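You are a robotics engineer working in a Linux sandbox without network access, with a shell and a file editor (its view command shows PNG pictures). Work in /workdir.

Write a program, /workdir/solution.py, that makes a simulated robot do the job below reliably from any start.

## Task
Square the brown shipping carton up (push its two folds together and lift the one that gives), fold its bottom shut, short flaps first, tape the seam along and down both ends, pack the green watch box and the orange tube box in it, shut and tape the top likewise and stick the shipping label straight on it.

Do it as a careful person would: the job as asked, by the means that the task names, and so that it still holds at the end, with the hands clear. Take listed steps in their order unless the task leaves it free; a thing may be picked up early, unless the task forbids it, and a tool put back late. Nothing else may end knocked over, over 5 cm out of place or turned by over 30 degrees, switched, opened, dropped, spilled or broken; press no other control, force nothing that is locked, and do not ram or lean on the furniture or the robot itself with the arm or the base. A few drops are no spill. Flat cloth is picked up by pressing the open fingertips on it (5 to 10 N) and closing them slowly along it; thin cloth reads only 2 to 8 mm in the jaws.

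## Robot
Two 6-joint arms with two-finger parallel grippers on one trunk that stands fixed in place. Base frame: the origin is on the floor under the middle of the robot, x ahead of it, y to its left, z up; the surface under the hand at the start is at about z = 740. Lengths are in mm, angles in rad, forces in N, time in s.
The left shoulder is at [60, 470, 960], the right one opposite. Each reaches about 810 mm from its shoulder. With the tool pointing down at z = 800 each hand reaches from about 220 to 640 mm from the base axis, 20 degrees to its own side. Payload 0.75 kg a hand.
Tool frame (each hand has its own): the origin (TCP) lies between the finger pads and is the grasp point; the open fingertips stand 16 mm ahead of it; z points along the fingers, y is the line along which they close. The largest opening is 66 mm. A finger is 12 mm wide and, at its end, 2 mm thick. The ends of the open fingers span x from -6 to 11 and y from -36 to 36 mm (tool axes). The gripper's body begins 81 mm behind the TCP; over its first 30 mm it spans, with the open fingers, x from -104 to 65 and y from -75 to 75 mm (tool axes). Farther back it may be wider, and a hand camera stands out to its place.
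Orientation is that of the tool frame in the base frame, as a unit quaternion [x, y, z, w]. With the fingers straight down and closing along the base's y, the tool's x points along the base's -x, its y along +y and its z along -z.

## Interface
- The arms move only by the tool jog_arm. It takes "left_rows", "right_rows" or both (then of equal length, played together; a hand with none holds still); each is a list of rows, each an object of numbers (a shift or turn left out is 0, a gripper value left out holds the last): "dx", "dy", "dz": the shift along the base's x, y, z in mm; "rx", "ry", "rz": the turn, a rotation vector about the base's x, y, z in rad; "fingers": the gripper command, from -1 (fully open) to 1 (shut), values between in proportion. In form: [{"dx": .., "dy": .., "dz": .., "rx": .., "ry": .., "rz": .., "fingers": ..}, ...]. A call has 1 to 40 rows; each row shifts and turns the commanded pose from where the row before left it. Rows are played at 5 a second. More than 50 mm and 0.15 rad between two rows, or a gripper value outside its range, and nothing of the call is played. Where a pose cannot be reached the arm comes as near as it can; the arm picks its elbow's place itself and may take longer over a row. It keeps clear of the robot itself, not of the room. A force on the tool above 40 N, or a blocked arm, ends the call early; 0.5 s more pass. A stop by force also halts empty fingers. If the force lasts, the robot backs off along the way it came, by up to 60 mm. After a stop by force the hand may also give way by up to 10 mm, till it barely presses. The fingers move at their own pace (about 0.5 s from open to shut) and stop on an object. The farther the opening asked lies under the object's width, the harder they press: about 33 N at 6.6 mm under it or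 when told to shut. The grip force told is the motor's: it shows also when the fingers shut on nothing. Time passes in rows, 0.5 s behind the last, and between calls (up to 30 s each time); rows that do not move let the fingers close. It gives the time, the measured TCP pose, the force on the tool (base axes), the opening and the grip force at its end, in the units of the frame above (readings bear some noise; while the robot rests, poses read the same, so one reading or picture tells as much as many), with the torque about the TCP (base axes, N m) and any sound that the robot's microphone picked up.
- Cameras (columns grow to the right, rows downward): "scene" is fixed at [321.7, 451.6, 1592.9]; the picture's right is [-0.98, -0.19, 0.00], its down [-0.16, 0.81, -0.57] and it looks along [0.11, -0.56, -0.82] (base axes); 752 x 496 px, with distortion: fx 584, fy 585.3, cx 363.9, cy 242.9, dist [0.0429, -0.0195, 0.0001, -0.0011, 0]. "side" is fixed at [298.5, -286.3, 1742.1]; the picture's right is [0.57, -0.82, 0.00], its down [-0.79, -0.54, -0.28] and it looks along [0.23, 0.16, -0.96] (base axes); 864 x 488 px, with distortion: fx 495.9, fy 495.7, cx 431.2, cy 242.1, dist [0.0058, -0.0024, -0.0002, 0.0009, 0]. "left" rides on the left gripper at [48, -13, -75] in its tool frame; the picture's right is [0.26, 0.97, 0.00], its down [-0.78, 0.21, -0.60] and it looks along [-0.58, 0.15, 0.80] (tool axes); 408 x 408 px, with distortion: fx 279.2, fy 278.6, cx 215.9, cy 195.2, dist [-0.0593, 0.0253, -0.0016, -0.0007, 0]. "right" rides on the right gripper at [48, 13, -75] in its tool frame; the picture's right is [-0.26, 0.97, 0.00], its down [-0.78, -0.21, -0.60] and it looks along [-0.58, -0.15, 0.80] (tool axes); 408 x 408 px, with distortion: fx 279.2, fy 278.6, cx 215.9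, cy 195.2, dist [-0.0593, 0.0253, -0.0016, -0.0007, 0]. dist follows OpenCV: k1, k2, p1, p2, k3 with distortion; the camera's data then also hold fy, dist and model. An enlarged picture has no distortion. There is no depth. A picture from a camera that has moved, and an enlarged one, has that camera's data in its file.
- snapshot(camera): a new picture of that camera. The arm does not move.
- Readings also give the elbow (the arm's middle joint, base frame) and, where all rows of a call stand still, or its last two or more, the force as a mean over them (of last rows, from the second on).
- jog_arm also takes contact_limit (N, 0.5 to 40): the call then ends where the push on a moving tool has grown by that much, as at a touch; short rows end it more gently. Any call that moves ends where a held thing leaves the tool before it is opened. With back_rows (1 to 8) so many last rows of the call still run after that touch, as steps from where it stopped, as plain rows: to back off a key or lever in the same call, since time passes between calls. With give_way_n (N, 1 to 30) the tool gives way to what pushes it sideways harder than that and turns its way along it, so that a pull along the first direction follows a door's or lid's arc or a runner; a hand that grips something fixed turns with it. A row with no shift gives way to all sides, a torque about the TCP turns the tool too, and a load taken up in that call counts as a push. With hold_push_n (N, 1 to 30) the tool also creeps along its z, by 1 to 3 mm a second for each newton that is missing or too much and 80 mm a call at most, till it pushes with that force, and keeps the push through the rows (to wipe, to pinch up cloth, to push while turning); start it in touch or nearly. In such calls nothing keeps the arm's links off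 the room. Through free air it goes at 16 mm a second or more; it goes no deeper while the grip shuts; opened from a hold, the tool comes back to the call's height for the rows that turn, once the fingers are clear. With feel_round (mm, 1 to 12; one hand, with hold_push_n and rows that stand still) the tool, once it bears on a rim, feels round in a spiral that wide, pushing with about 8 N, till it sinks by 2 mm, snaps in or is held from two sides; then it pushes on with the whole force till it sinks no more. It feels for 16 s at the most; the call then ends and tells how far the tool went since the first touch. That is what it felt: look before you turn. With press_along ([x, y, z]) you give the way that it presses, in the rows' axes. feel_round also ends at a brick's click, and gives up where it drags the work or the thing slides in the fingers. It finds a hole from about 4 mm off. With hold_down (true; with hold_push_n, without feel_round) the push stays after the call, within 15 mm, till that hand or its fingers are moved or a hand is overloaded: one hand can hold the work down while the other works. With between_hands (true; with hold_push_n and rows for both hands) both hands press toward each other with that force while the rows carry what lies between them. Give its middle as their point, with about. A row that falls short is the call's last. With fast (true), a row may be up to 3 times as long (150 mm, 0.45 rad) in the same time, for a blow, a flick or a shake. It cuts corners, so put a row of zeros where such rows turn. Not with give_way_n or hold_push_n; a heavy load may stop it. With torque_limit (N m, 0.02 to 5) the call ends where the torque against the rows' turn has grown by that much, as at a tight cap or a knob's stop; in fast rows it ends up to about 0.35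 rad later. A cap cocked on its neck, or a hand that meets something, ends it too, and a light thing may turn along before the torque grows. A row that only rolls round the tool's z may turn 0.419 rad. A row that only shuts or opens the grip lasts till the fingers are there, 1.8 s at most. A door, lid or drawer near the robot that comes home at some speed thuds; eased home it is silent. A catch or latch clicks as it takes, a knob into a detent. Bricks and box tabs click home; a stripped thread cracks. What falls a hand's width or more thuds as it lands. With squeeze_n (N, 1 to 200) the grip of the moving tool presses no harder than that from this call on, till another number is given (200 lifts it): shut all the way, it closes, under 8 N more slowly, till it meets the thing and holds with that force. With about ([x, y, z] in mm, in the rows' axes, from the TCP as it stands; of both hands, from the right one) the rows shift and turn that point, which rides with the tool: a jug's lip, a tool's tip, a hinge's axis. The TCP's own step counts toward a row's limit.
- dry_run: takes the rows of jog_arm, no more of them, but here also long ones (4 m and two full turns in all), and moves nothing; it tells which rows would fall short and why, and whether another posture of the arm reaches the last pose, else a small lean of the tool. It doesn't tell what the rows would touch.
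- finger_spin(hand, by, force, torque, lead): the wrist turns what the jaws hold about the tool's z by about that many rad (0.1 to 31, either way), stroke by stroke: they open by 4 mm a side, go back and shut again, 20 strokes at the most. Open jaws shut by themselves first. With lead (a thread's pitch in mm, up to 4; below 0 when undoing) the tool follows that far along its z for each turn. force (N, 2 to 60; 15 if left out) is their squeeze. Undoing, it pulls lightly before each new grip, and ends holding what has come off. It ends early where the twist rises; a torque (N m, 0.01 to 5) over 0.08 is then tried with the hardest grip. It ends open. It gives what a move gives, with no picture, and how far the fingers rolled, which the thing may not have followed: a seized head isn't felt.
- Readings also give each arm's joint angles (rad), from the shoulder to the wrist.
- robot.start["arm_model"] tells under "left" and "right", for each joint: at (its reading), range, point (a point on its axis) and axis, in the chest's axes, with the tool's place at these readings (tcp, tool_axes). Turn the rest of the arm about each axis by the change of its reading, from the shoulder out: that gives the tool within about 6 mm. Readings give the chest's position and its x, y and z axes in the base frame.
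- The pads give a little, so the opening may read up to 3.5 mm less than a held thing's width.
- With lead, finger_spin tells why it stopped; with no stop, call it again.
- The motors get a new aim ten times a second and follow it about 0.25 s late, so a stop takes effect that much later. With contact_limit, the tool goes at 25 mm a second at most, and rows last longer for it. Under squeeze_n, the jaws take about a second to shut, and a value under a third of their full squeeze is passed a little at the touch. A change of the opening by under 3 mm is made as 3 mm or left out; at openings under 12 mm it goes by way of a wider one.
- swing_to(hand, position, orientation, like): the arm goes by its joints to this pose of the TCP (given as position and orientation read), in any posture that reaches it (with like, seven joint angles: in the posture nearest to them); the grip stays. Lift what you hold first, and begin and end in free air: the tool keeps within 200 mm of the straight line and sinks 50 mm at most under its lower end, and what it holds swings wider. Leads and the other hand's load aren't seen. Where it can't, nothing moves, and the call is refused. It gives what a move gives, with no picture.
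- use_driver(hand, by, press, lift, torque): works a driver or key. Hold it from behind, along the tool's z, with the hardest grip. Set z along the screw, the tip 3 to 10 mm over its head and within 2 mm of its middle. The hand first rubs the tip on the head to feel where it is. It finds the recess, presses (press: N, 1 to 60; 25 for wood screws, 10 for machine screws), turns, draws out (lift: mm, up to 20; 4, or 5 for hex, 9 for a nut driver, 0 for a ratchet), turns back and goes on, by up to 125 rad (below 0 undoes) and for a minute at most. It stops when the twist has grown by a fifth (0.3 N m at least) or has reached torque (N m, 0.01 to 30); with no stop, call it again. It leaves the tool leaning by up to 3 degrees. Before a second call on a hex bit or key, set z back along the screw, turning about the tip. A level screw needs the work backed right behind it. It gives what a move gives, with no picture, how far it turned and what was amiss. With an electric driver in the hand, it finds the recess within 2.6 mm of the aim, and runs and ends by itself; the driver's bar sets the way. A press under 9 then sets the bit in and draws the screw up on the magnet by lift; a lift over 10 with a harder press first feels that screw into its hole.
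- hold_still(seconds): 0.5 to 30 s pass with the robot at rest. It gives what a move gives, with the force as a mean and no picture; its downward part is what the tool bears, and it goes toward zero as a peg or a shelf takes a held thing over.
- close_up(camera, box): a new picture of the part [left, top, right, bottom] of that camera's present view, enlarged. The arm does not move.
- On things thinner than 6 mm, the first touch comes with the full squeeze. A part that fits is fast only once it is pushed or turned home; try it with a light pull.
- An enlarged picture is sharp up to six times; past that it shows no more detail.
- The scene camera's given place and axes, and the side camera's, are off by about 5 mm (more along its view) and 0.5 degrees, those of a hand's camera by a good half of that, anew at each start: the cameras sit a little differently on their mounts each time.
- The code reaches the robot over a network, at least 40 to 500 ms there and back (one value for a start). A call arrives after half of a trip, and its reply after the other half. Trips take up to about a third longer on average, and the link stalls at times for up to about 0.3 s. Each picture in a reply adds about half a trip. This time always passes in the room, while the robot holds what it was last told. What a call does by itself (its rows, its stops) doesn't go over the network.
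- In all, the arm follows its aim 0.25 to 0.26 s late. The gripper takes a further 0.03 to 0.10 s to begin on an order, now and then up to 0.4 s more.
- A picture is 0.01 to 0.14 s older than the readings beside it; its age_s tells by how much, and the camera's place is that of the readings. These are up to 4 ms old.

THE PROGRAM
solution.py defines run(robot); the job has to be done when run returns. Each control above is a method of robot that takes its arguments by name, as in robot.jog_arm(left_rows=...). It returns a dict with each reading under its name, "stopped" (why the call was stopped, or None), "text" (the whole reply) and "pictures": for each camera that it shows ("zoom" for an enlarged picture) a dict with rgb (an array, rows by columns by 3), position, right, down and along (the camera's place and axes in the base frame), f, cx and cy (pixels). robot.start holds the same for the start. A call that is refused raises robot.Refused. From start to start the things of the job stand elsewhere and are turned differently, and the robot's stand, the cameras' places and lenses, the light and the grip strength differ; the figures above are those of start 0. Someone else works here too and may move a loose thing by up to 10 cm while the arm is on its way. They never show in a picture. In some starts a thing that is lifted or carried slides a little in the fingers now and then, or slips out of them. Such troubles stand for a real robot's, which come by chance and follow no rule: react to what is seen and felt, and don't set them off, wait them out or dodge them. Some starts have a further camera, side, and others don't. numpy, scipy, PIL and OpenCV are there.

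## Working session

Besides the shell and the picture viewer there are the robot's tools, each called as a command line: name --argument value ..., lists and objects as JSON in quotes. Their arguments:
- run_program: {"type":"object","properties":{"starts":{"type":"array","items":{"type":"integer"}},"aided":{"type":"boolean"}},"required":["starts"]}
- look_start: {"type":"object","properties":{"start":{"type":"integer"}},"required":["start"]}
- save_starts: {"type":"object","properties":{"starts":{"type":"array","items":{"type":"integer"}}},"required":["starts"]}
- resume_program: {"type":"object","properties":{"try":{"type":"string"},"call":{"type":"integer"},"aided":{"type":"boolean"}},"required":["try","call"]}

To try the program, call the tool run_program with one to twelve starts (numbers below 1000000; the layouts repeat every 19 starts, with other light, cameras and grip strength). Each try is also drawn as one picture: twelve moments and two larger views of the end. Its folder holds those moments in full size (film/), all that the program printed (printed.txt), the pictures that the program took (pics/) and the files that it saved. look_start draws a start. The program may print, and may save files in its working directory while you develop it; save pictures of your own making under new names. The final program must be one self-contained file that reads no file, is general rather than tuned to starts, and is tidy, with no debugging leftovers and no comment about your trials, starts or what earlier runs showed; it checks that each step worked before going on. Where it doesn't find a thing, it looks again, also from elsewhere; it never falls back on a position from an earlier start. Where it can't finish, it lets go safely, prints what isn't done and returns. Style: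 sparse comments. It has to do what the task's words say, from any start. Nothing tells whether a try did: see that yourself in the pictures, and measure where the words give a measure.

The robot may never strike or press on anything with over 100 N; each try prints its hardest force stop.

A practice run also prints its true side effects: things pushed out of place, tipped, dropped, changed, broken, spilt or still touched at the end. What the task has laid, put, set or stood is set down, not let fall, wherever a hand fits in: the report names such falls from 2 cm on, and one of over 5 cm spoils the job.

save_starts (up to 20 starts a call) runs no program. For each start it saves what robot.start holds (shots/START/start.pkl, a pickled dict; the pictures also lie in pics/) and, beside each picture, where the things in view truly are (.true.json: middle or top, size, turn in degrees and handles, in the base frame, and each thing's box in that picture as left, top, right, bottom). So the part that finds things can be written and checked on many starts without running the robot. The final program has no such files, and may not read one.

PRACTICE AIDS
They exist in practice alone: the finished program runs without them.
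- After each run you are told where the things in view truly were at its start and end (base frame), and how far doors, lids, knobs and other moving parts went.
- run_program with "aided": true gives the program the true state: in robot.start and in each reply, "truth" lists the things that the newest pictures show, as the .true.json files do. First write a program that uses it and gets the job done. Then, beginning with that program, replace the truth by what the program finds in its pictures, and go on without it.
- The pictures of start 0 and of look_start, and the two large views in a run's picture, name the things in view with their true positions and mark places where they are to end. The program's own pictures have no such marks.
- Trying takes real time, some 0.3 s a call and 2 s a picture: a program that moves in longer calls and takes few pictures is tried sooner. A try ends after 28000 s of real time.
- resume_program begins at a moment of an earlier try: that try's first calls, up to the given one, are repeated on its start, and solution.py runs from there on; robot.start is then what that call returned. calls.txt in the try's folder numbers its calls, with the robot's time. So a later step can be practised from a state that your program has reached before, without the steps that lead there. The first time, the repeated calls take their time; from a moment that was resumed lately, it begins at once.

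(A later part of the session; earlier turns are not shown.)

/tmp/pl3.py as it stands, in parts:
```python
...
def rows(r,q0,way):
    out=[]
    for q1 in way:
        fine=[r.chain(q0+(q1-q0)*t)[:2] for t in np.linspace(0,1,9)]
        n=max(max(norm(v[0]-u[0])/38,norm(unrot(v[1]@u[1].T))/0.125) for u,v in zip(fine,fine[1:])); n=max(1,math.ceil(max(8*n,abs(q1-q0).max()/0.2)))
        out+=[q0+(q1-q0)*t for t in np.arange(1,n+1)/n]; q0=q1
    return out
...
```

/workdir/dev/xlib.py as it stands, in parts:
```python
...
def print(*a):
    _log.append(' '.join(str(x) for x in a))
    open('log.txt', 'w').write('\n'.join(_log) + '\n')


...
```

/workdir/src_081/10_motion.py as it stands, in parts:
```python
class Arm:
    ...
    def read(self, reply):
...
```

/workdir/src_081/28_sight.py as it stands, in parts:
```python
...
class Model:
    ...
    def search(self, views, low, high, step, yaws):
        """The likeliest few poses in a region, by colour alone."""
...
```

```bash
cd /workdir; dev/lg 082_start76 "" | awk '/^== 4/{f=1} f{print}' | grep -v "^      roller" | cut -c1-175 | sed -n 1,75p
```

```text
== 4 fold the long flaps of the bottom and tape them t=408 calls 234 cpu 29
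  choose right fold room 20.0 (0, 1, 0) [0.81 0.43 1.26 0.55 0.92 0.57]
  fit? views 1 clear 0.47 shown 0.9 err [1 0 0] -1 skew -1 [ 1  1 -2  0]
fold 0     t=421 R [  4 102  67] [ 1 -1 14] op 0.0 0.0 [396 -86 922] yaw -3 tilt 0 skew 3 [ 91  -1  94 -40] [0 1 0 1]
fold 9     t=423 R [ 3 90 67] [4 6 9] op 0.0 0.0 [396 -87 922] yaw -3 tilt 0 skew 3 [ 91   8  94 -40] [0 0 0 2]
fold 18    t=424 R [ 4 82 65] [ 6  5 11] op 0.0 0.0 [395 -90 922] yaw -3 tilt 0 skew 2 [ 91  14  92 -40] [ 0 -2  0  4]
fold 27    t=426 R [ 2 78 64] [ 5  5 11] op 0.0 0.0 [394 -95 922] yaw -3 tilt 0 skew 2 [ 91  17  92 -40] [ 0 -3  0  5]
fold 36    t=427 R [ 2 69 61] [4 4 8] op 0.0 0.0 [394 -95 922] yaw -3 tilt 0 skew 2 [ 91  25  92 -40] [ 0 -3  0  5]
fold 45    t=428 R [ 2 62 58] [3 4 8] op 0.0 0.0 [394 -95 922] yaw -3 tilt 0 skew 2 [ 91  31  92 -40] [ 0 -3  0  5]
fold 55    t=430 R [ 2 51 50] [3 3 6] op 0.0 0.0 [394 -92 922] yaw -3 tilt 0 skew 2 [ 91  41  92 -40] [ 0 -1  0  3]
creased    t=434 R [  3  76 127] [ 0  0 -2] op 0.0 0.0 [394 -92 922] yaw -3 tilt 0 skew 3 [ 91  18  92 -40] [0 0 0 2]
  fit  views 3 clear 0.49 shown 3.0 err [ 1 -1  0] -1 skew -1 [-3  2 -4  0]
seen       t=436 R [-143  -77  198] [2 4 2] op 0.0 66.0 [394 -92 922] yaw -3 tilt 0 skew 3 [ 91  18  92 -40] [0 0 0 2]
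  choose left push room 20.0 (12, -1) [0.76 0.36 1.6  1.07 0.64 0.17]
  choose right push room 20.0 (0, 1) [ 0.11  0.35  2.19  1.6   1.35 -1.03]
  fit? views 2 clear 0.53 shown 1.2 err [ 0 -2  0] -0 skew -1 [-3  2 -4  0]
fold 20 -40 t=452 L [-2 62 56] [-3  4  0] R [  15 -113   37] [ 0 -1 -2] op 0.0 0.0 [393 -94 922] yaw -2 tilt 0 skew 3 [ 91  18  92 -40] [0 0 0 2]
fold 30 -29 t=453 L [ 2 59 52] [-4  5  1] R [  15 -101   43] [ 0 -2 -2] op 0.0 0.0 [ 392 -100  922] yaw 0 tilt 0 skew 3 [ 91  23  92 -27] [0 0 0 2]
fold 41 -18 t=455 L [ 2 51 47] [-4  7  2] R [ 15 -91  47] [ 0 -2  0] op 0.0 0.0 [ 392 -100  922] yaw 0 tilt 0 skew 3 [ 91  32  92 -14] [0 0 0 2]
fold 45 -8 t=456 L [ 2 49 46] [-2  6  2] R [ 16 -80  49] [ 1 -3 -2] op 0.0 0.0 [ 392 -100  922] yaw 0 tilt 0 skew 3 [91 35 92  0] [0 0 0 2]
fold 45 2  t=457 L [ 2 48 46] [-3  7  2] R [ 15 -69  50] [-4 -4  1] op 0.0 0.0 [ 392 -100  922] yaw 0 tilt 0 skew 3 [91 35 92 12] [0 0 0 2]
fold 45 13 t=458 L [ 2 49 46] [-3  6  3] R [ 16 -59  50] [-3 -4  0] op 0.0 0.0 [ 392 -101  922] yaw 0 tilt 0 skew 3 [91 35 92 23] [0 0 0 2]
fold 45 23 t=459 L [ 2 49 46] [-2  6  2] R [ 17 -51  47] [-5 -5  0] op 0.0 0.0 [ 392 -101  922] yaw 0 tilt 0 skew 3 [91 35 92 32] [0 0 0 2]
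fold 45 34 t=460 L [ 2 49 46] [-1  6  3] R [ 17 -43  41] [-4 -6  2] op 0.0 0.0 [ 393 -101  922] yaw 0 tilt 0 skew 2 [91 35 92 42] [0 0 0 2]
fold 45 45 t=462 L [ 1 48 46] [-1  6  2] R [ 18 -37  36] [-4 -7  3] op 0.0 0.0 [ 395 -100  922] yaw 1 tilt 0 skew 2 [91 36 92 51] [0 0 0 1]
fold 56 56 t=463 L [ 1 40 39] [-1  6  5] R [ 19 -32  29] [-4 -6  3] op 0.0 0.0 [395 -99 922] yaw 1 tilt 0 skew 2 [91 46 92 61] [0 0 0 1]
fold 67 67 t=464 L [ 1 33 30] [-3  6  6] R [ 19 -27  21] [-4 -6  4] op 0.0 0.0 [395 -98 922] yaw 1 tilt 0 skew 2 [91 59 92 71] [0 2 0 0]
fold 78 78 t=465 L [ 0 27 18] [-2  5  5] R [ 20 -24  12] [-1 -4  6] op 0.0 0.0 [395 -96 922] yaw 1 tilt 0 skew 1 [91 72 92 81] [ 0  3  0 -1]
fold 90 90 t=467 L [ 0 25  9] [1 0 7] R [ 21 -20   3] [ 1 -2  8] op 0.0 0.0 [395 -97 922] yaw 1 tilt 0 skew 1 [91 83 92 90] [0 2 0 0]
folded     t=468 L [ 0 24  8] [ 2 -1  6] R [ 21 -20   3] [ 1 -2 10] op 0.0 0.0 [395 -97 922] yaw 1 tilt 0 skew 1 [91 84 92 90] [0 2 0 0]
palm       t=471 L [ -3 -15   2] [-2  3 12] R [ 21 -20   3] [ 0 -1 12] op 0.0 0.0 [395 -97 922] yaw 1 tilt 0 skew 1 [92 88 93 90] [0 2 0 0]
  fit  views 3 clear 0.49 shown 2.7 err [ 0 -2  0] -0 skew 0 [-2  2 -4  0]
seen       t=480 L [ -3 -14   2] [ 0  2 11] R [  18 -179  228] [ 1 -1 -3] op 0.0 66.0 [395 -98 922] yaw 1 tilt 0 skew 1 [92 88 94 90] [0 1 0 1]
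  match gun     [ 498 -509]   10 views 4 clear 0.62 shown 3.0 like 0.98 err [-3 -1] -0
  match gun     [ 500 -511]   13 views 4 clear 0.61 shown 1.6 like 1.00 err [ 0 -3] 3
gun        t=512 L [ -3 -15   2] [ 1  1 11] op 0.0 22.2 [395 -99 922] yaw 1 tilt 0 skew 1 [92 88 94 90] [0 1 0 1]
ready      t=524 L [ -3 -15   2] [-1 -1 16] R [144  -2 -64] [ 4  3 -4] op 0.0 22.2 [395 -99 922] yaw 1 tilt 0 skew 1 [92 88 94 90] [0 1 0 1]
116 -52 80 t=526 L [ -3 -15   2] [ 0  0 16] R [113  -1 -58] [12  4 -3] op 0.0 23.2 [395 -99 922] yaw 1 tilt 0 skew 1 [92 88 94 90] [0 1 0 1]
116 -52 80 t=528 L [ -3 -15   2] [ 0 -2 16] R [112  -4 -55] [15  5 -4] op 0.0 23.2 [395 -99 922] yaw 1 tilt 0 skew 1 [92 88 94 90] [0 1 0 1]
116 -36 78 t=529 L [ -3 -15   2] [-1 -2 17] R [111  -5 -39] [12  3 -5] op 0.0 23.2 [395 -99 922] yaw 1 tilt 0 skew 1 [92 88 94 90] [0 1 0 1]
  NOTE heard: rip
116 -20 75 t=531 L [ -3 -15   2] [-1 -2 17] R [109  -1 -19] [11  3 -3] op 0.0 23.5 [395 -99 922] yaw 1 tilt 0 skew 1 [92 88 94 90] [0 1 0 1]
  NOTE heard: rip
116 -5 72  t=532 L [ -3 -15   2] [-2 -2 16] R [109  -3  -4] [12  5 -2] op 0.0 23.5 [395 -99 922] yaw 1 tilt 0 skew 1 [92 88 94 90] [0 1 0 1]
112 6 72   t=534 L [ -3 -14   2] [ 0 -1 16] R [101  -2   8] [ 0 -1 -4] op 0.0 23.8 [395 -99 922] yaw 1 tilt 0 skew 1 [92 88 94 90] [0 1 0 1]
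111 16 72  t=535 L [ -3 -14   2] [-1 -1 16] R [94 -3 17] [ 2  2 -4] op 0.0 22.8 [395 -99 922] yaw 1 tilt 0 skew 1 [92 88 94 90] [0 1 0 1]
102 16 72  t=536 L [ -3 -14   2] [-1 -2 16] R [92 -3 19] [6 3 0] op 0.0 22.0 [395 -99 922] yaw 1 tilt 0 skew 1 [92 88 94 90] [0 1 0 1]
100 11 72  t=537 L [ -3 -15   2] [-1 -3 14] R [91 -2 18] [5 2 8] op 0.0 22.0 [395 -98 922] yaw 1 tilt 0 skew 1 [94 88 96 91] [0 1 0 1]
70 11 72   t=539 L [ -3 -15   2] [ 0 -2 16] R [68  2 17] [5 3 8] op 0.0 22.2 [395 -98 922] yaw 1 tilt 0 skew 1 [95 88 99 91] [0 1 0 1]
aside      t=544 L [ 9 47  2] [ 2 -2 16] R [67  1 17] [3 2 6] op 0.0 22.2 [395 -98 922] yaw 1 tilt 0 skew 1 [95 91 99 91] [0 1 0 1]
  NOTE heard: snap
36 11 72   t=546 L [ 9 47  2] [ 2  0 17] R [25 -6  1] [ 6  3 -1] op 0.0 22.0 [395 -98 922] yaw 1 tilt 0 skew 1 [95 91 93 56] [0 1 0 1]
36 11 72   t=547 L [ 9 47  2] [ 2  0 16] R [26 -2 -9] [2 0 1] op 0.0 22.0 [395 -98 922] yaw 1 tilt 0 skew 1 [95 91 93 54] [0 1 0 1]
36 11 72   t=548 L [ 9 47  2] [ 3 -3 17] R [ 24   9 -13] [2 5 6] op 0.0 21.8 [395 -98 922] yaw 1 tilt 0 skew 1 [95 91 93 54] [0 1 0 1]
3 11 72    t=550 L [ 9 47  2] [ 2  0 16] R [ -9 -10 -26] [ 5  2 -2] op 0.0 21.8 [395 -98 922] yaw 1 tilt 0 skew 1 [95 91 93 54] [0 1 0 1]
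-30 11 72  t=552 L [ 9 47  2] [ 2  0 16] R [-38  -7 -27] [ 5  2 -3] op 0.0 21.8 [395 -98 922] yaw 1 tilt 0 skew 1 [95 91 93 54] [0 1 0 1]
-63 11 72  t=554 L [ 9 47  2] [ 2  0 16] R [-72  -3 -26] [ 4  3 -2] op 0.0 21.8 [395 -98 922] yaw 1 tilt 0 skew 1 [95 91 93 54] [0 1 0 1]
-97 11 72  t=556 L [ 9 47  2] [ 2  0 17] R [-111   -1  -26] [ 3  4 -2] op 0.0 22.0 [395 -98 922] yaw 1 tilt 0 skew 1 [95 91 93 54] [0 1 0 1]
after      t=569 L [ 9 47  2] [ 2  0 16] R [-133   -2   31] [ 2 -2 -5] op 0.0 21.8 [395 -98 922] yaw 1 tilt 0 skew 1 [95 91 93 52] [0 1 0 1]
  TAPE seam not heard
-132 27 24 t=570 L [ 9 47  2] [ 2  0 17] R [-133    5   28] [ 0 -4 -4] op 0.0 21.8 [395 -98 922] yaw 1 tilt 0 skew 1 [95 91 93 52] [0 1 0 1]
-132 -4 24 t=572 L [ 9 47  2] [ 2 -1 17] R [-133    7   -4] [ 0  0 -2] op 0.0 21.8 [395 -98 922] yaw 1 tilt 0 skew 1 [95 91 93 52] [0 1 0 1]
-116 -4 24 t=573 L [ 9 47  2] [ 3  0 16] R [-101   -3    0] [-2  4 -5] op 0.0 22.0 [395 -98 922] yaw 1 tilt 0 skew 1 [95 91 93 52] [0 1 0 1]
-116 -4 24 t=575 L [ 9 47  2] [ 3 -1 17] R [-87   4  -4] [-2 -4 -4] op 0.0 23.0 [395 -98 922] yaw 1 tilt 0 skew 1 [95 91 93 52] [0 1 0 1]
-116 -4 24 t=576 L [ 9 47  2] [ 3  0 16] R [-78   8  -5] [-4 -2 -4] op 0.0 23.2 [395 -98 922] yaw 1 tilt 0 skew 1 [95 91 93 52] [0 1 0 1]
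-116 -19 24 t=578 L [ 9 47  2] [ 2 -1 17] R [-76   9 -15] [-4  0 -1] op 0.0 23.5 [395 -98 922] yaw 1 tilt 0 skew 1 [95 91 93 52] [0 1 0 1]
-116 -34 24 t=579 L [ 9 47  2] [ 3  0 16] R [-76   5 -31] [-2  2 -1] op 0.0 23.5 [396 -98 922] yaw 1 tilt 0 skew 1 [95 90 93 52] [0 1 0 1]
-116 -48 24 t=580 L [ 9 47  2] [ 2  0 17] R [-75   4 -45] [-3  1 -1] op 0.0 23.5 [396 -98 922] yaw 1 tilt 0 skew 1 [94 90 93 52] [0 1 0 1]
near leg   t=580 L [ 9 47  2] [ 2  0 17] R [-75   4 -45] [-3  1 -1] op 0.0 23.5 [396 -98 922] yaw 1 tilt 0 skew 1 [94 90 93 52] [0 1 0 1]
taped      t=583 L [ 9 47  2] [ 2  0 17] R [-148   12   49] [ 1  1 -8] op 0.0 23.2 [396 -98 922] yaw 1 tilt 0 skew 1 [94 90 93 52] [0 1 0 1]
  TAPE (False,)
gun down   t=594 L [ 6 47  2] [ 3 -1 15] op 0.0 22.0 [398 -98 922] yaw 1 tilt 0 skew -1 [92 90 93 52] [0 1 0 1]
  MOVED gun [13. -6.] yaw 0 tilt 0 z 769.0 t=599
  fit  views 3 clear 0.47 shown 2.8 err [-1 -2  0] 0 skew -1 [-3 -1 -4  0]
seen       t=614 R [  -8 -145   97] [ 0  0 -2] op 0.0 66.0 [ 394 -103  922] yaw 2 tilt 0 skew 3 [91 53 92 52] [0 0 0 1]
```

```bash
cd /workdir; dev/lg 082_start80 "" | grep -E "orange|planned|TROUBLE|^==" | cut -c1-190 | head -50
```

```text
== 0 find the things t=0 calls 0 cpu 0
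  match orange  [260 114]   10 views 3 clear 0.35 shown 2.7 like 0.69 err [-3  7] 1
  match orange  [260 114]   10 views 3 clear 0.35 shown 2.7 like 0.66 err [-3  7] 0
  match orange  [260 114]   10 views 3 clear 0.36 shown 2.8 like 0.52 err [-2  7] 0
  match orange  [260 114]   10 views 3 clear 0.38 shown 3.0 like 0.64 err [-3  7] 0
== 1 square the carton t=109 calls 58 cpu 15
  planned (np.float64(3.3715587763131882), array([ 425.  , -290.  ,   -0.91]))
  planned (np.float64(3.3715587763131882), array([ 425.  , -290.  ,   -0.91]))
  planned (np.float64(12.422202670700464), array([ 440.  , -290.  ,   -1.71]))
== 2 fold the far short flap of the bottom t=296 calls 169 cpu 25
== 3 fold the near short flap of the bottom t=349 calls 210 cpu 30
== 4 fold the long flaps of the bottom and tape them t=404 calls 250 cpu 35
== 5 turn the carton over t=598 calls 373 cpu 45
== 6 open its top t=682 calls 410 cpu 48
== 7 pack the green box t=718 calls 433 cpu 49
  planned ('green', np.float64(-4.7), ('right', array([-5.49,  0.  , 20.62]), array([-0.41, -0.  , -0.91]), array([ 370., -260.,    0.])))
== 8 pack the orange box t=786 calls 483 cpu 56
  match orange  [260 114]    9 views 3 clear 0.24 shown 3.0 like 0.71 err [-3  7] -0
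  match orange  [260 114]    9 views 3 clear 0.24 shown 3.0 like 0.71 err [-3  7] -0
  match orange  [260 114]   10 views 3 clear 0.35 shown 2.7 like 0.65 err [-3  7] 1
  match orange  [260 114]   10 views 3 clear 0.35 shown 2.7 like 0.65 err [-3  7] 1
  match orange  [260 114]   10 views 3 clear 0.33 shown 3.0 like 0.53 err [-3  7] 0
  match orange  [260 114]   10 views 3 clear 0.33 shown 3.0 like 0.53 err [-3  7] 0
  match orange  [260 114]   10 views 3 clear 0.35 shown 2.6 like 0.61 err [-2  7] 0
  match orange  [260 114]   10 views 3 clear 0.35 shown 2.6 like 0.61 err [-2  7] 0
TROUBLE the orange is not to be seen
  match orange  [258 114]   10 views 3 clear 0.26 shown 3.0 like 0.65 err [-4  7] 1
  match orange  [258 114]   10 views 3 clear 0.26 shown 3.0 like 0.65 err [-4  7] 1
  match orange  [260 114]   10 views 3 clear 0.33 shown 3.0 like 0.49 err [-2  7] 0
  match orange  [261 114]   10 views 3 clear 0.33 shown 3.0 like 0.49 err [-2  7] 1
  match orange  [259 114]   10 views 3 clear 0.32 shown 2.6 like 0.59 err [-3  7] 1
  match orange  [259 114]   10 views 3 clear 0.32 shown 2.6 like 0.59 err [-3  7] 1
  match orange  [260 114]    9 views 3 clear 0.40 shown 3.0 like 0.61 err [-3  7] -0
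  planned ('orange', np.float64(5.1), ('right', array([-7.06,  0.  , 19.22]), array([-0.31, -0.  , -0.95]), array([ 367.75, -260.66,    0.  ])))
  match orange  [259 113]   10 views 2 clear 0.27 shown 1.4 like 0.69 err [-4  6] 1
  match orange  [257 113]   10 views 2 clear 0.26 shown 1.4 like 0.67 err [-6  6] 0
TROUBLE the orange box is not in the hand
  match orange  [258 116]   10 views 3 clear 0.26 shown 3.0 like 0.54 err [-3  5] 0
  match orange  [258 116]   10 views 3 clear 0.26 shown 3.0 like 0.54 err [-3  5] 0
  match orange  [260 117]   10 views 3 clear 0.35 shown 3.0 like 0.50 err [-2  6] 1
  match orange  [260 117]   10 views 3 clear 0.35 shown 3.0 like 0.50 err [-2  6] 1
  match orange  [258 116]   10 views 3 clear 0.35 shown 2.7 like 0.64 err [-3  5] 1
  match orange  [258 116]   10 views 3 clear 0.35 shown 2.7 like 0.64 err [-3  5] 1
  match orange  [258 116]   10 views 3 clear 0.34 shown 2.6 like 0.59 err [-3  5] 1
  match orange  [258 116]   10 views 3 clear 0.34 shown 2.6 like 0.59 err [-3  5] 1
TROUBLE the orange is not to be seen
  match orange  [258 116]   10 views 3 clear 0.22 shown 3.0 like 0.63 err [-4  5] 1
  match orange  [258 116]   10 views 3 clear 0.22 shown 3.0 like 0.63 err [-4  5] 1
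  match orange  [260 117]    9 views 3 clear 0.36 shown 3.0 like 0.46 err [-2  6] -1
  match orange  [260 117]    9 views 3 clear 0.36 shown 3.0 like 0.46 err [-2  6] -1
```

```bash
cd /workdir; dev/lg 082_start76 "" > /tmp/l76; awk '/^ready/{n++} n==1 || n==2 || n==16' /tmp/l76 | grep -E "roller|^(ready|aside|1[01]|70|36|3 |-30|after)|heard" | cut -c1-150 | sed -E 's/op 0.0//; s/yaw.*skew/sk/' | awk '/^ready/{k=0} {k++} k>8 && k<32'
```

```text
  NOTE heard: rip
116 -20 75 t=531 L [ -3 -15   2] [-1 -2 17] R [109  -1 -19] [11  3 -3]  23.5 [395 -99 922] sk 1 [92 88 94 90] [0 1 0 1]
      roller [121  -2 -21] off in gun [ 6 11  1] turn [ 0.  -0.1  3.9] T [ 0.1 -0.6  0.1]
  NOTE heard: rip
116 -5 72  t=532 L [ -3 -15   2] [-2 -2 16] R [109  -3  -4] [12  5 -2]  23.5 [395 -99 922] sk 1 [92 88 94 90] [0 1 0 1]
      roller [121  -5  -6] off in gun [ 5 11  2] turn [ 0.  -0.2  3.8] T [ 0.  -0.6  0.1]
112 6 72   t=534 L [ -3 -14   2] [ 0 -1 16] R [101  -2   8] [ 0 -1 -4]  23.8 [395 -99 922] sk 1 [92 88 94 90] [0 1 0 1]
      roller [117  -6   7] off in gun [ 6 15  5] turn [ 0.2 -1.2  4.8] T [ 0.  -0.6  0. ]
111 16 72  t=535 L [ -3 -14   2] [-1 -1 16] R [94 -3 17] [ 2  2 -4]  22.8 [395 -99 922] sk 1 [92 88 94 90] [0 1 0 1]
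      roller [101 -10  14] off in gun [5 6 7] turn [ 0.3 -1.7  2.1] T [-0.  -0.  -0.1]
102 16 72  t=536 L [ -3 -14   2] [-1 -2 16] R [92 -3 19] [6 3 0]  22.0 [395 -99 922] sk 1 [92 88 94 90] [0 1 0 1]
      roller [ 90 -12  13] off in gun [ 5 -4  9] turn [ 0.4 -2.3 -0.7] T [-0.1  0.1  0.1]
100 11 72  t=537 L [ -3 -15   2] [-1 -3 14] R [91 -2 18] [5 2 8]  22.0 [395 -98 922] sk 1 [94 88 96 91] [0 1 0 1]
      roller [ 89 -13  14] off in gun [ 3 -4 10] turn [ 0.5 -2.9 -0.6] T [-0.1 -0.2  0. ]
70 11 72   t=539 L [ -3 -15   2] [ 0 -2 16] R [68  2 17] [5 3 8]  22.2 [395 -98 922] sk 1 [95 88 99 91] [0 1 0 1]
      roller [ 71 -14  14] off in gun [ 3  2 16] turn [ 0.8 -4.4  0.8] T [-0.  -0.3  0.1]
aside      t=544 L [ 9 47  2] [ 2 -2 16] R [67  1 17] [3 2 6]  22.2 [395 -98 922] sk 1 [95 91 99 91] [0 1 0 1]
      roller [ 69 -15  13] off in gun [ 4  1 17] turn [ 0.9 -4.8  0.6] T [-0.  -0.3  0.1]
  NOTE heard: snap
36 11 72   t=546 L [ 9 47  2] [ 2  0 17] R [25 -6  1] [ 6  3 -1]  22.0 [395 -98 922] sk 1 [95 91 93 56] [0 1 0 1]
      roller [  1 -79  16] off in gun [-19 -20  73] turn [  4.3 -23.6  -5.1] T [-0.   0.2  0.1]
36 11 72   t=547 L [ 9 47  2] [ 2  0 16] R [26 -2 -9] [2 0 1]  22.0 [395 -98 922] sk 1 [95 91 93 54] [0 1 0 1]
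      roller [  2 -85  10] off in gun [-24 -17  83] turn [  4.9 -27.1  -4.2] T [-0.2  0.2  0.1]
  NOTE heard: rip
116 -20 75 t=702 L [ -4 -22   2] [-1  0 17] R [110  -2 -19] [11  4 -4]  23.2 [ 394 -105  922] sk 2 [91 86 92 90] [ 0 -1  0  3]
      roller [123  -4 -21] off in gun [ 6 12  2] turn [ 0.  -0.2  4. ] T [ 0.1 -0.5  0.1]
  NOTE heard: rip
116 -5 72  t=703 L [ -4 -22   2] [-2 -1 17] R [110  -2  -4] [11  4 -3]  23.2 [ 394 -105  922] sk 2 [91 86 92 90] [ 0 -1  0  3]
      roller [122  -5  -6] off in gun [ 6 11  2] turn [ 0.  -0.2  3.7] T [ 0.1 -0.6  0. ]
113 6 72   t=704 L [ -4 -22   2] [-2  0 16] R [104  -6   7] [ 0 -3 -4]  23.8 [ 394 -105  922] sk 2 [91 86 92 90] [ 0 -1  0  3]
      roller [119 -10   5] off in gun [ 6 14  4] turn [ 0.1 -0.7  4.6] T [ 0.  -0.6 -0. ]
112 16 72  t=706 L [ -4 -22   2] [-2 -1 16] R [95 -4 17] [-1 -2 -3]  22.5 [ 394 -105  922] sk 2 [91 86 92 90] [ 0 -1  0  3]
      roller [101 -12  14] off in gun [5 5 8] turn [ 0.4 -2.3  1.7] T [ 0.  -0.  -0.1]
103 16 72  t=707 L [ -4 -22   2] [-2  0 17] R [93 -3 19] [7 3 1]  22.0 [ 394 -105  922] sk 2 [91 86 92 90] [ 0 -1  0  2]
      roller [ 88 -13  14] off in gun [ 4 -6 11] turn [ 0.6 -3.  -1.4] T [0.  0.1 0.1]
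101 11 72  t=708 L [ -4 -22   2] [-2  0 16] R [92 -3 19] [5 3 7]  22.0 [ 394 -105  922] sk 2 [91 86 92 90] [ 0 -1  0  2]
      roller [ 87 -13  14] off in gun [ 3 -6 10] turn [ 0.5 -2.9 -1.5] T [-0.  -0.1  0.1]
70 11 72   t=710 L [ -4 -22   2] [-2 -2 17] R [67  1 17] [5 3 7]  22.2 [ 394 -105  922] sk 2 [91 86 92 90] [ 0 -1  0  2]
      roller [ 69 -16  14] off in gun [ 3  2 17] turn [ 0.9 -4.9  0.8] T [-0.  -0.2  0.1]
aside      t=715 L [10 48  2] [ 3 -1 17] R [66  1 16] [3 2 6]  22.2 [ 394 -105  922] sk 2 [91 90 92 90] [ 0 -1  0  3]
      roller [ 69 -16  14] off in gun [ 3  3 17] turn [ 0.9 -4.9  1.1] T [ 0.  -0.2  0. ]
  NOTE heard: snap
36 11 72   t=717 L [10 48  2] [ 3  0 19] R [28 -8  2] [ 5  3 -1]  21.8 [ 394 -105  922] sk 2 [91 90 92 56] [ 0 -1  0  3]
      roller [  4 -80  15] off in gun [-18 -19  72] turn [  4.3 -23.4  -4.9] T [-0.   0.1  0.1]
36 11 72   t=718 L [10 48  2] [ 3 -1 19] R [28 -3 -7] [ 1 -1  0]  22.0 [ 394 -105  922] sk 2 [91 90 92 54] [ 0 -1  0  3]
      roller [  2 -83  10] off in gun [-23 -18  80] turn [  4.8 -26.3  -4.3] T [-0.2  0.2  0.1]
      roller [122   2 -21] off in gun [ 4 10 -6] turn [-0.3  1.9  3.5] T [ 0.  -0.5  0. ]
  NOTE heard: rip
116 -5 72  t=3350 L [ -2 -21   2] [-2  0 16] R [111  -4  -5] [11  4 -3]  23.5 [ 409 -108  922] sk 3 [91 87 92 90] [0 0 0 2]
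      roller [121   0  -5] off in gun [ 3 10 -4] turn [-0.2  1.1  3.7] T [ 0.  -0.5  0.1]
  NOTE heard: rip
114 6 72   t=3351 L [ -2 -21   2] [-2  0 18] R [106  -7   5] [ 1 -1 -7]  23.5 [ 409 -108  922] sk 3 [91 87 92 90] [0 0 0 2]
      roller [118  -4   5] off in gun [ 4 12 -3] turn [-0.2  1.   4.1] T [ 0.2 -0.7 -0.1]
113 16 72  t=3352 L [ -2 -21   2] [-1 -1 16] R [103  -6  15] [-2 -2 -5]  23.5 [ 409 -108  922] sk 3 [91 87 92 90] [0 0 0 2]
      roller [114  -2  15] off in gun [ 4 11 -4] turn [-0.3  1.5  3.8] T [ 0.1 -0.4 -0.1]
104 16 72  t=3354 L [ -2 -21   2] [-1 -1 17] R [94 -4 20] [7 4 1]  22.5 [ 409 -108  922] sk 3 [91 87 92 90] [0 0 0 2]
      roller [96  4 18] off in gun [ 2  0 -7] turn [-0.5  2.5  0.7] T [-0.   0.1  0.1]
102 11 72  t=3355 L [ -2 -21   2] [-1 -2 17] R [94 -2 16] [5 3 6]  22.5 [ 409 -108  922] sk 3 [91 90 92 90] [0 0 0 2]
      roller [94  2 14] off in gun [ 2  0 -4] turn [-0.3  1.5  0.4] T [-0.  -0.1  0. ]
  NOTE heard: rip
70 11 72   t=3357 L [ -2 -21   2] [-2  0 16] R [67 -2 16] [5 2 6]  22.5 [ 409 -108  922] sk 3 [91 90 92 90] [0 0 0 2]
      roller [67  2 14] off in gun [ 2  0 -4] turn [-0.3  1.4  0.5] T [ 0.1 -0.2  0. ]
aside      t=3361 L [ 9 43  2] [ 2  0 17] R [65 -1 16] [3 2 5]  22.5 [ 409 -107  922] sk 3 [91 90 92 90] [0 0 0 2]
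      roller [67  2 14] off in gun [ 2  1 -4] turn [-0.3  1.4  0.9] T [ 0.  -0.2  0.1]
  NOTE heard: rip
36 11 72   t=3363 L [ 9 43  2] [ 1  0 17] R [34 -3 16] [4 2 5]  22.5 [ 409 -107  922] sk 3 [91 90 92 90] [0 0 0 2]
      roller [35  1 14] off in gun [ 2  1 -4] turn [-0.3  1.5  0.7] T [-0.  -0.1  0.1]
  NOTE heard: rip
3 11 72    t=3365 L [ 9 43  2] [ 2  1 16] R [-1 -4 16] [4 2 4]  22.5 [ 409 -107  922] sk 3 [91 90 92 90] [0 0 0 2]
```

```bash
cd /workdir; cat src/65_shut.py; ls runs/082_start76 | head -3; ls runs/082_start76/film | head -20
```

```text
ACROSS, ASIDE = (-8, -22), (8, 50)  # where the left fingertip holds the shut flaps, before and after the first tape is on


class Shutting(Squaring):
    on_seam = False

    def crease(self, bend, sides):
        """Bends flaps in or out; sides: arm -> side. The back of a finger bears on the flap's edge, so the push is nearly upright."""
        rig, box = self.rig, self.carton
        sense, slope, beyond, ways = np.sign(bend), 15, 24, {}
        angles = np.r_[np.linspace(0, sense * min(abs(bend), 90 - slope), 7), np.linspace(90, bend, 4) if bend > 90 else []]
        for arm, side in sides.items():
            _, along, out, _ = box.hinge(side)

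            def fold(lean, flip, aside):
                way, R0 = [], rot(rad(lean) * pointing(sense * out, slope - 90)) @ chisel(sense * out, WEDGE + slope, flip)
                R1 = rot(rad(0.7 * lean) * out) @ chisel(out, 90, flip)
                ahead = R0 @ vec(0, flip * math.sin(rad(WEDGE)), math.cos(rad(WEDGE))) * beyond
                for a in sense * np.maximum(sense * angles, sense * box.upper[side]):
                    past = max(0, a - 90 + slope)
                    edge = box.on_flap(side, a, FLAP, aside, CARD * (sense > 0))[0]
                    way.append(with_point(vec(0, -2 * flip, 16), edge + rot(-rad(past) * along) @ ahead, rot(past / 50 * unrot(R1 @ R0.T)) @ R0))
                return [(way[0][0] + 20 * Z, R0)] + way

            sign = -1 if side == NEAR else 1
            options = [(sign * l, f, sign * y) for l in (0, 15, 30, -15) for y in (0, -12, 12, -24) for f in (1, -1)]
            others = np.delete(box.panels(), [side, 4 + side], 0)
            _, ways[arm], q = self.choose(arm, fold, options, self.around(arm, ('carton',), [others]), -4, opening=0)
            arm.tip = TIP
            self.travel(arm, q, SHUT)
        self.carton_still_there()
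        rig.settle(*sides)
        rig.move({arm: way[1:2] for arm, way in ways.items()}, step=7)
        for i, a in enumerate(angles):
            rig.move({arm: [way[1 + i]] for arm, way in ways.items()}, loads=dict.fromkeys(sides, -np.interp(abs(a), (22, 50), (22, 4)) * Z), step=5, rest=2 * (i == 0))
            self.note('fold %d' % a)
        rig.move({arm: way[-2:-5:-1] for arm, way in ways.items()}, loads=dict.fromkeys(sides, 0 * Z), step=12)
        for arm, side in sides.items():
            self.leave(arm, 30 * Z, 70 * Z)
            box.upper[side] = 0.55 * (bend - 11 * sense)
        box.skew *= 0.4
        self.note('creased')

    def nip(self, side):
        """Squeezes a folded short flap against its wall."""
        rig, right, box = self.rig, self.right, self.carton
        hinge, along, out, _ = box.hinge(side)
        right.tip = TIP

        def straddle(lean, flip, aside):
            R = rot(rad(lean) * out) @ frame(-Z, flip * out)
            return [with_point(TIP, hinge + aside * along + x * out + z * Z, R) for x, z in ((-20, 55), (-22, -34), (-3, -34))]

        sign = 1 if side == FAR else -1
        options = [(sign * l, f, sign * y) for l in (18, 26, 10, 0) for y in (0, -12, 12) for f in (1, -1)]
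        others = np.delete(box.panels(), [side, 4 + side], 0)
        option, way, q = self.choose(right, straddle, options, self.around(right, ('carton',), [others]), -4, opening=[65, 65, 14])
        self.travel(right, q, OPEN)
        self.carton_still_there()
        rig.settle(right)
        rig.move({right: way[1:2]}, loads={right: -3 * Z}, step=10)
        self.note('astride')
        if right.point[2] > box.p[2] - 20:
            raise Trouble('a finger landed on the wall')
        for t in (0.33, 0.66, 1):
            rig.move({right: [(way[1][0] + t * (way[2][0] - way[1][0]), None)]}, {right: 1 - (65 - 53 * t) / 33}, step=4, squeeze_n=14, rest=2)
            self.note('nip %.1f' % t)
        rig.move({right: way[1:2]}, {right: OPEN}, {right: 0 * Z}, step=8, squeeze_n=200)
        rig.move({right: way[:1]}, step=15)
        box.upper[side] = 92
        self.note('nipped')

    def fold_long_flaps(self):
        """The hands push the long flaps against each other, so that the carton stays put."""
        rig, left, right, box = self.rig, self.left, self.right, self.carton
        sides, r = {left: LEFT, right: RIGHT}, 54
        start = box.upper[[LEFT, RIGHT]]
        even = max(45, start.max())
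        bends = np.linspace(0, even - start.min(), 9)
        angles = np.vstack([np.minimum(start + bends[:, None], even), np.linspace((even, even), (90, 90), 5)[1:]]).T
        ways, loads = {}, {}
        for (arm, side), turning in zip(sides.items(), angles):
            sign = 1 if arm is left else -1

            def push(heading, flip):
                way = [with_point(TIP, box.on_flap(side, a, r, 8 if arm is left else 22, CARD + off)[0],
                                  chisel(box.heading(-sign * (90 - heading)), np.clip(a + 48, 8, 35 if arm is left else 42), flip))
                       for a, off in [(turning[0], 22)] + [(a, 1) for a in turning]]
                return way + [self.pressing(x, y, up, 35, heading, flip) for x, y in (ACROSS, ASIDE) for up in (0, 20) if arm is left]

            option, ways[arm], q = self.choose(arm, push, [(h, f) for h in ((12, 25, 0) if arm is left else (0, -12, 12)) for f in (1, -1)],
                                               self.around(arm, ('carton', 'arm')), opening=0)
            loads[arm] = [-box.on_flap(side, a, 0)[1] * min(260, 20 + 7 * (a - turning[0])) / r for a in turning]
            arm.tip = TIP
            self.travel(arm, q, SHUT)
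            if arm is left:
                self.holding = option
        self.carton_still_there()
        rig.settle(left, right)
        for i in range(len(angles[0])):
            rig.move({arm: [way[1 + i]] for arm, way in ways.items()}, loads={arm: f[i] for arm, f in loads.items()}, step=8)
            self.note('fold %d %d' % tuple(angles[:, i]))
        rig.move({left: [(None, None)], right: [(None, None)]}, loads={left: -6 * Z, right: -10 * Z}, rest=2)
        box.upper[:] = 90
        self.note('folded')
        if max(left.point[2], right.point[2]) > box.p[2] + 22:
            raise Trouble('the long flaps did not go down')

    def pressing(self, x, y, up, pitch, heading, flip):
        return with_point(TIP, self.carton.at(x, y, CARD + 2 + up), chisel(self.carton.heading(heading - 90), pitch, flip))

    def hold_seam(self):
        """The back of the left finger slides across the seam and holds both flaps."""
        way = [self.pressing(ACROSS[0], y, up, pitch, *self.holding) for y, up, pitch in ((15, 9, 28), (ACROSS[1], 9, 28), (ACROSS[1], 0, 35))]
        self.rig.move({self.left: way}, loads={self.left: [-3 * Z, -3 * Z, -14 * Z]}, step=6, rest=2)
        self.on_seam = True
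        self.note('palm')
        if self.left.opening > 0.8:
            raise Trouble('a finger caught in the seam')
        self.leave(self.right, 20 * Z, 60 * Z - 60 * self.carton.R[:, 1])
        self.see_carton(self.right)
        if self.carton.upper.min() < 72:
            raise Trouble('the flaps are not shut')

    def release_seam(self):
        """The finger rolls onto its tip first, since lifted flat it may cling to the card."""
        left, self.on_seam = self.left, False
        x, y, _ = (left.point - self.carton.p) @ self.carton.R
        pitch = next((a for a in range(58, 35, -3) if left.solve(*self.pressing(x, y, 25, a, *self.holding))[1] > 0.02), 35)
        self.rig.move({left: [self.pressing(x, y, up, pitch, *self.holding) for up in (0, 25)]}, loads={left: [-8 * Z, 0 * Z]}, step=8, turn=0.07)
        self.leave(left, 50 * Z + 40 * Y)

    def fold_short_flap(self, side):
        """Bent far enough, the flap stays lying flat."""
        right = self.right
        if self.carton.upper[side] < 48:
            self.bring_carton(self.place, 20)
            self.crease(125, {right: side})
            self.see_carton(right)
        if 40 < self.carton.upper[side] < 82:
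            self.nip(side)
            self.see_carton(right)
        if self.carton.upper[side] < 76:
            raise Trouble('a short flap does not lie flat')

    def splay(self):
        """Both long flaps at once, so that the carton does not tip."""
        if self.carton.upper[[LEFT, RIGHT]].max() > -22:
            self.crease(-80, {self.left: LEFT, self.right: RIGHT})
            self.park(self.left)
            self.see_carton(self.right)
        if self.carton.upper[[LEFT, RIGHT]].max() > -18:
            raise Trouble('the long flaps do not stay apart')
calls.txt
ck00.pkl
ck01.pkl
00_0s.png
01_81s.png
02_207s.png
03_415s.png
04_710s.png
05_981s.png
06_1490s.png
07_2037s.png
08_2505s.png
09_2927s.png
10_3601s.png
11_4119s.png
```

```bash
cd /workdir; cat > dev/corner3.py <<'P'
import sys,glob,re
for d in sorted(glob.glob('/workdir/runs/%s*'%sys.argv[1])):
    L=open(d+'/log.txt').read().split('\n'); rows=[]; cur=None; rip=''
    for i,l in enumerate(L):
        if l.startswith('gun  '): cur=[]; rows.append(cur)
        if 'heard' in l: rip+=''.join(w[0] for w in re.findall('rip|snap',l))
        if cur is not None and l.startswith('      roller'):
            tag=L[i-1][:10].split(' t=')[0].strip()
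            n=[float(v) for v in re.findall(r'-?\d+\.?\d*',l)]
            m=re.search(r'R \[\s*(-?\d+)\s+(-?\d+)\s+(-?\d+)\]',L[i-1])
            if tag.startswith('aside'): cur.append('|'); cur=None; continue
            cur.append('%s%s:%d/%d(%.0f)'%(rip,tag.split()[1] if tag[0].isdigit() else tag[0], int(m.group(2)) if m else 0,n[1] if m else 0,n[7])); rip=''
    for r in rows[:int(sys.argv[2]) if len(sys.argv)>2 else 99]: print(d[-2:],' '.join(r))
P
python3 dev/corner3.py 082 4
```

```text
76 g:0/0(-0) r:-2/-3(-0) -52:-1/0(1) -52:-4/-3(1) -36:-5/-6(0) r-20:-1/-2(-0) r-5:-3/-5(-0) 6:-2/-6(-1) 16:-3/-10(-2) 16:-3/-12(-2) 11:-2/-13(-3) 11:2/-14(-4) |
76 sg:0/0(-0) r:-5/-6(0) -52:-2/-3(0) -52:-4/-5(0) -36:-6/-6(0) r-20:-2/-4(-0) r-5:-2/-5(-0) 6:-6/-10(-1) 16:-4/-12(-2) 16:-3/-13(-3) 11:-3/-13(-3) 11:1/-16(-5) |
76 sg:0/0(0) r:-5/-3(1) -52:-4/-3(1) -52:-5/-2(1) -36:-5/-3(1) r-20:-4/-3(0) r-5:-3/-5(-0) 6:-7/-8(-0) 16:-5/-12(-2) 16:-4/-14(-3) 11:-3/-14(-3) 11:2/-15(-5) |
76 sg:0/0(0) r:-3/-4(0) -52:-3/-2(1) -52:-4/-3(1) -36:-5/-3(1) r-20:2/-3(-1) r-5:-2/-6(-1) 6:-1/-9(-2) 16:-3/-11(-2) 11:-1/-11(-2) 11:1/-14(-4) |
77 g:0/0(1) r:3/10(2) -52:-1/10(3) r-36:1/9(2) r-20:0/10(3) r-5:1/11(3) 6:-1/9(3) r16:0/10(3) 16:-2/8(3) 20:-1/11(4) 24:2/11(3) 11:9/14(2) r11:3/3(0) |
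77 rrrrrrrsg:0/0(1) r:-1/1(1) r-52:-2/2(2) -52:-3/2(2) sr-36:-2/2(2) r-20:-2/2(2) r-5:-1/3(2) 6:-4/-1(2) r16:-2/2(2) 16:-4/0(2) 20:-3/2(2) 24:-1/1(2) 28:4/7(2) 11:7/9(1) r11:0/1(1) |
78 g:0/0(0) r:1/2(1) -52:0/5(2) -52:-2/5(2) r-36:1/5(2) r-20:-2/1(1) r-5:-2/1(1) 6:-3/1(1) r16:-4/0(2) 16:-3/2(2) 11:-2/3(2) r11:0/4(1) |
78 rrrrrrrsg:0/0(1) r:0/2(1) r-52:-1/5(2) -52:-1/5(2) sr-36:-3/4(2) -20:-1/5(2) r-5:-2/4(2) r6:0/4(1) 16:-2/2(1) 16:-3/1(1) 20:-2/2(1) 11:1/5(1) r11:1/4(1) |
79 g:0/0(0) r:4/5(0) -52:-3/1(1) r-36:0/3(1) r-20:2/5(1) r-5:2/7(1) r6:4/9(2) 16:3/9(2) 16:2/8(2) 11:1/6(2) r11:2/8(2) |
79 rrrrrrrrsg:0/0(1) r:2/4(1) r-52:-1/4(2) sr-36:0/5(2) r-20:0/5(2) r-5:0/5(2) r6:1/5(2) 16:-3/2(2) 16:-4/2(2) 20:-1/3(2) 24:3/11(3) 11:4/10(2) r11:0/6(2) |
80 g:0/0(1) r:0/3(1) -52:0/1(1) r-36:0/4(2) r-20:-2/1(2) r-5:0/4(2) 6:0/3(2) 16:-1/4(2) 16:-2/3(2) 20:-2/4(2) r11:0/3(2) r11:2/6(2) |
81 g:0/0(1) r:3/4(1) -52:-2/1(2) r-36:-1/2(2) r-20:3/6(1) r-5:2/6(2) 6:3/8(2) 16:1/6(2) 16:2/7(2) r11:1/7(2) r11:3/7(2) |
81 rrrrrrrrsg:0/0(1) r:4/8(2) r-52:-1/4(2) sr-36:0/5(2) r-20:1/5(2) r-5:1/5(2) r6:2/8(2) 16:1/5(2) 16:-2/6(3) 20:-1/8(3) 24:2/9(2) 11:10/13(1) r11:1/2(1) |
82 g:0/0(1) r:3/13(2) -52:-2/11(3) r-36:-1/13(3) -20:0/12(3) -5:0/13(3) 6:2/13(2) 16:-5/9(3) 16:-6/7(3) 20:0/9(2) sr11:5/12(1) r11:4/10(1) |
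82 rrrrrrrrsg:0/0(0) r:-1/-3(0) r-52:-5/-6(0) sr-36:-2/-3(0) r-20:-2/-3(0) r-5:-2/-4(0) r6:-3/-4(1) 16:-3/-4(0) 16:-6/-6(1) 20:-2/-2(1) 24:1/2(1) 11:6/3(-0) r11:-1/-5(-0) |
82 rrrrrrrsrsg:0/0(1)
83 g:0/0(1) r:0/3(1) -52:-3/2(2) r-36:-2/4(2) r-20:-1/5(2) r-5:0/6(2) 6:1/8(3) 16:-2/5(2) 16:-1/7(3) r11:-2/6(3) r11:-1/8(3) |
83 rrrrrrrrsg:0/0(1) r:-2/1(0) r-52:-4/1(1) sr-36:1/6(1) r-20:-1/3(1) r-5:1/6(1) 6:-1/7(2) r16:-3/6(2) 16:-5/4(2) 20:-1/6(2) 24:2/7(1) 11:10/12(0) r11:-1/1(-0) |
84 g:0/0(-0) r:-4/-3(0) -52:-6/-3(1) r-36:-5/-1(1) r-20:-4/0(1) r-5:-3/0(1) 6:-3/2(2) 16:-6/-1(2) 16:-6/-3(1) 20:-4/-3(0) 24:1/3(0) r11:1/2(0) r11:-1/0(0) |
84 rrrrrrrrsg:0/0(-0) r:-2/-7(-2) r-52:-5/-7(-1) sr-36:-2/-2(-0) r-20:-2/-3(-0) r-5:-3/-1(-0) 6:-8/-4(1) 16:-3/0(1) 16:-4/-1(1) 20:-4/2(1) 24:-4/0(1) 28:3/8(1) r11:7/10(1) r11:-1/-2(-1) |
85 g:0/0(2) r:2/11(2) r-52:0/8(2) r-36:-1/8(3) -20:-1/8(3) r-5:5/13(2) 6:2/11(3) 16:0/9(2) 11:-5/4(3) r11:0/10(3) |
85 rrrrrrrrsg:0/0(2) r:0/5(1) r-52:-4/3(2) sr-36:-3/4(2) -20:1/8(2) r-5:1/7(2) r6:0/7(2) 16:-2/7(3) 11:-3/5(2) r11:0/8(2) |
85 rrrrrrsrsg:0/0(1) r:0/2(1) r-52:-3/0(1) sr-36:0/4(2) r-20:-2/2(2) r-5:-2/1(1) r6:0/4(2) 16:-1/2(2) 16:-2/2(2) 11:-1/2(1) r11:0/2(1) |
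```

```bash
cd /workdir; cat > dev/corner4.py <<'P'
import sys,glob,re
out=[]
for d in sorted(glob.glob('/workdir/runs/0[6-9]*')):
    try: L=open(d+'/log.txt').read().split('\n')
    except: continue
    cur=None; rip=''
    for i,l in enumerate(L):
        if l.startswith('ready'): cur=[]; rip=''
        if 'heard' in l: rip+=''.join(w[0] for w in re.findall('rip|snap',l))
        if cur is not None and l.startswith('      roller'):
            tag=L[i-1][:10].split(' t=')[0].strip()
            n=[float(v) for v in re.findall(r'-?\d+\.?\d*',l)]
            if tag.startswith('aside'):
                tops=[c for c in cur if c[0].split()[1:2]==['11']]; before=[c for c in cur if c[0].split()[1:2]!=['11']]
                heads=[c for c in before if 'r' in c[1]]
                if tops and heads:
                    h=heads[-1][2]; s=min(h[2],3)+max(0,108-h[0])
                    out.append((round(108-tops[0][2][0]-s+3), d[-12:], 'head',h[:3], 'first',tops[0][2][:3],tops[0][1],'last',tops[-1][2][:3],tops[-1][1]))
                cur=None; continue
            cur.append((tag,rip,[int(v) for v in n])); rip=''
out.sort()
bad=[o for o in out if 'r' not in o[6]+o[9] or 's' in o[6]+o[9]]
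print(len(out),len(bad))
for o in bad: print('BAD',*o)
good=[o for o in out if o not in bad]
for o in good[-8:]: print('gap',*o)
for o in sorted(good,key=lambda o:o[8][1])[:6]: print('y',*o)
P
python3 dev/corner4.py
```

```text
171 20
BAD 14 /074_start62 head [114, 0, 9] first [94, -4, 13]  last [74, -11, 14] 
BAD 20 /077_start61 head [123, 10, -6] first [97, 17, 15]  last [63, 12, 14] 
BAD 26 /082_start76 head [121, -6, -5] first [90, -12, 14]  last [69, -17, 14] 
BAD 26 /082_start76 head [121, -5, -5] first [90, -14, 14]  last [70, -15, 14] 
BAD 26 /082_start76 head [121, -5, -3] first [88, -13, 14]  last [66, -17, 14] 
BAD 27 /082_start76 head [120, -6, -6] first [90, -12, 14]  last [70, -15, 14] 
BAD 28 /082_start76 head [121, -6, -6] first [89, -11, 14]  last [74, -14, 14] 
BAD 28 /082_start76 head [121, -5, -6] first [89, -13, 14]  last [71, -14, 14] 
BAD 28 /082_start76 head [122, -5, -7] first [90, -14, 14]  last [73, -14, 14] 
BAD 28 /082_start76 head [122, -5, -6] first [89, -14, 14]  last [66, -14, 14] 
BAD 29 /082_start76 head [120, -4, -4] first [86, -13, 14]  last [63, -17, 14] 
BAD 30 /082_start76 head [119, -5, -6] first [87, -12, 14]  last [69, -16, 14] 
BAD 30 /082_start76 head [122, -8, -6] first [87, -14, 14]  last [65, -16, 14] 
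BAD 30 /082_start76 head [122, -5, -6] first [87, -13, 14]  last [69, -16, 14] 
BAD 30 /082_start76 head [122, -5, -6] first [87, -12, 14]  last [68, -15, 14] 
BAD 32 /082_start76 head [121, -4, -4] first [83, -17, 14]  last [61, -17, 14] 
BAD 44 /082_start76 head [121, 2, -18] first [85, -14, 14]  last [62, -15, 14] 
BAD 57 /075_start64 head [121, 15, -40] first [94, 16, 15]  last [62, 8, 14] sr
BAD 59 /082_start82 head [122, 13, -44] first [96, 12, 13] sr last [61, 10, 13] r
BAD 76 /061_start43 head [122, 13, -44] first [79, 12, 14] sr last [69, 4, 14] 
gap 27 /074_start67 head [123, 11, -16] first [100, 13, 13] r last [72, 7, 14] r
gap 28 /061_start40 head [122, 1, -6] first [89, 8, 14] r last [73, 0, 14] 
gap 28 /074_start58 head [120, 7, -8] first [91, 4, 14] r last [62, -5, 13] rr
gap 30 /061_start50 head [121, 10, -8] first [89, 16, 15]  last [79, 8, 14] r
gap 30 /061_start50 head [122, 6, -6] first [87, 7, 13] r last [72, -2, 14] r
gap 30 /082_start84 head [121, -1, -14] first [95, 10, 14] r last [71, -2, 14] r
gap 35 /061_start55 head [120, 13, -6] first [82, 10, 14] r last [66, 8, 14] r
gap 36 /074_start60 head [121, 4, -13] first [88, 1, 14] r last [64, -6, 13] r
y 14 /074_start66 head [114, 6, 7] first [94, 2, 14]  last [74, -22, 14] r
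y 16 /074_start66 head [120, 4, 4] first [92, 8, 14]  last [78, -20, 14] r
y 17 /074_start67 head [122, 7, -5] first [99, 10, 13] r last [74, -12, 14] rr
y 12 /074_start63 head [113, 4, 8] first [96, 4, 14]  last [76, -10, 14] r
y 14 /074_start62 head [114, 0, 9] first [94, -4, 14]  last [73, -10, 14] r
y 14 /074_start62 head [114, 2, 7] first [94, 1, 14]  last [72, -10, 14] r
```

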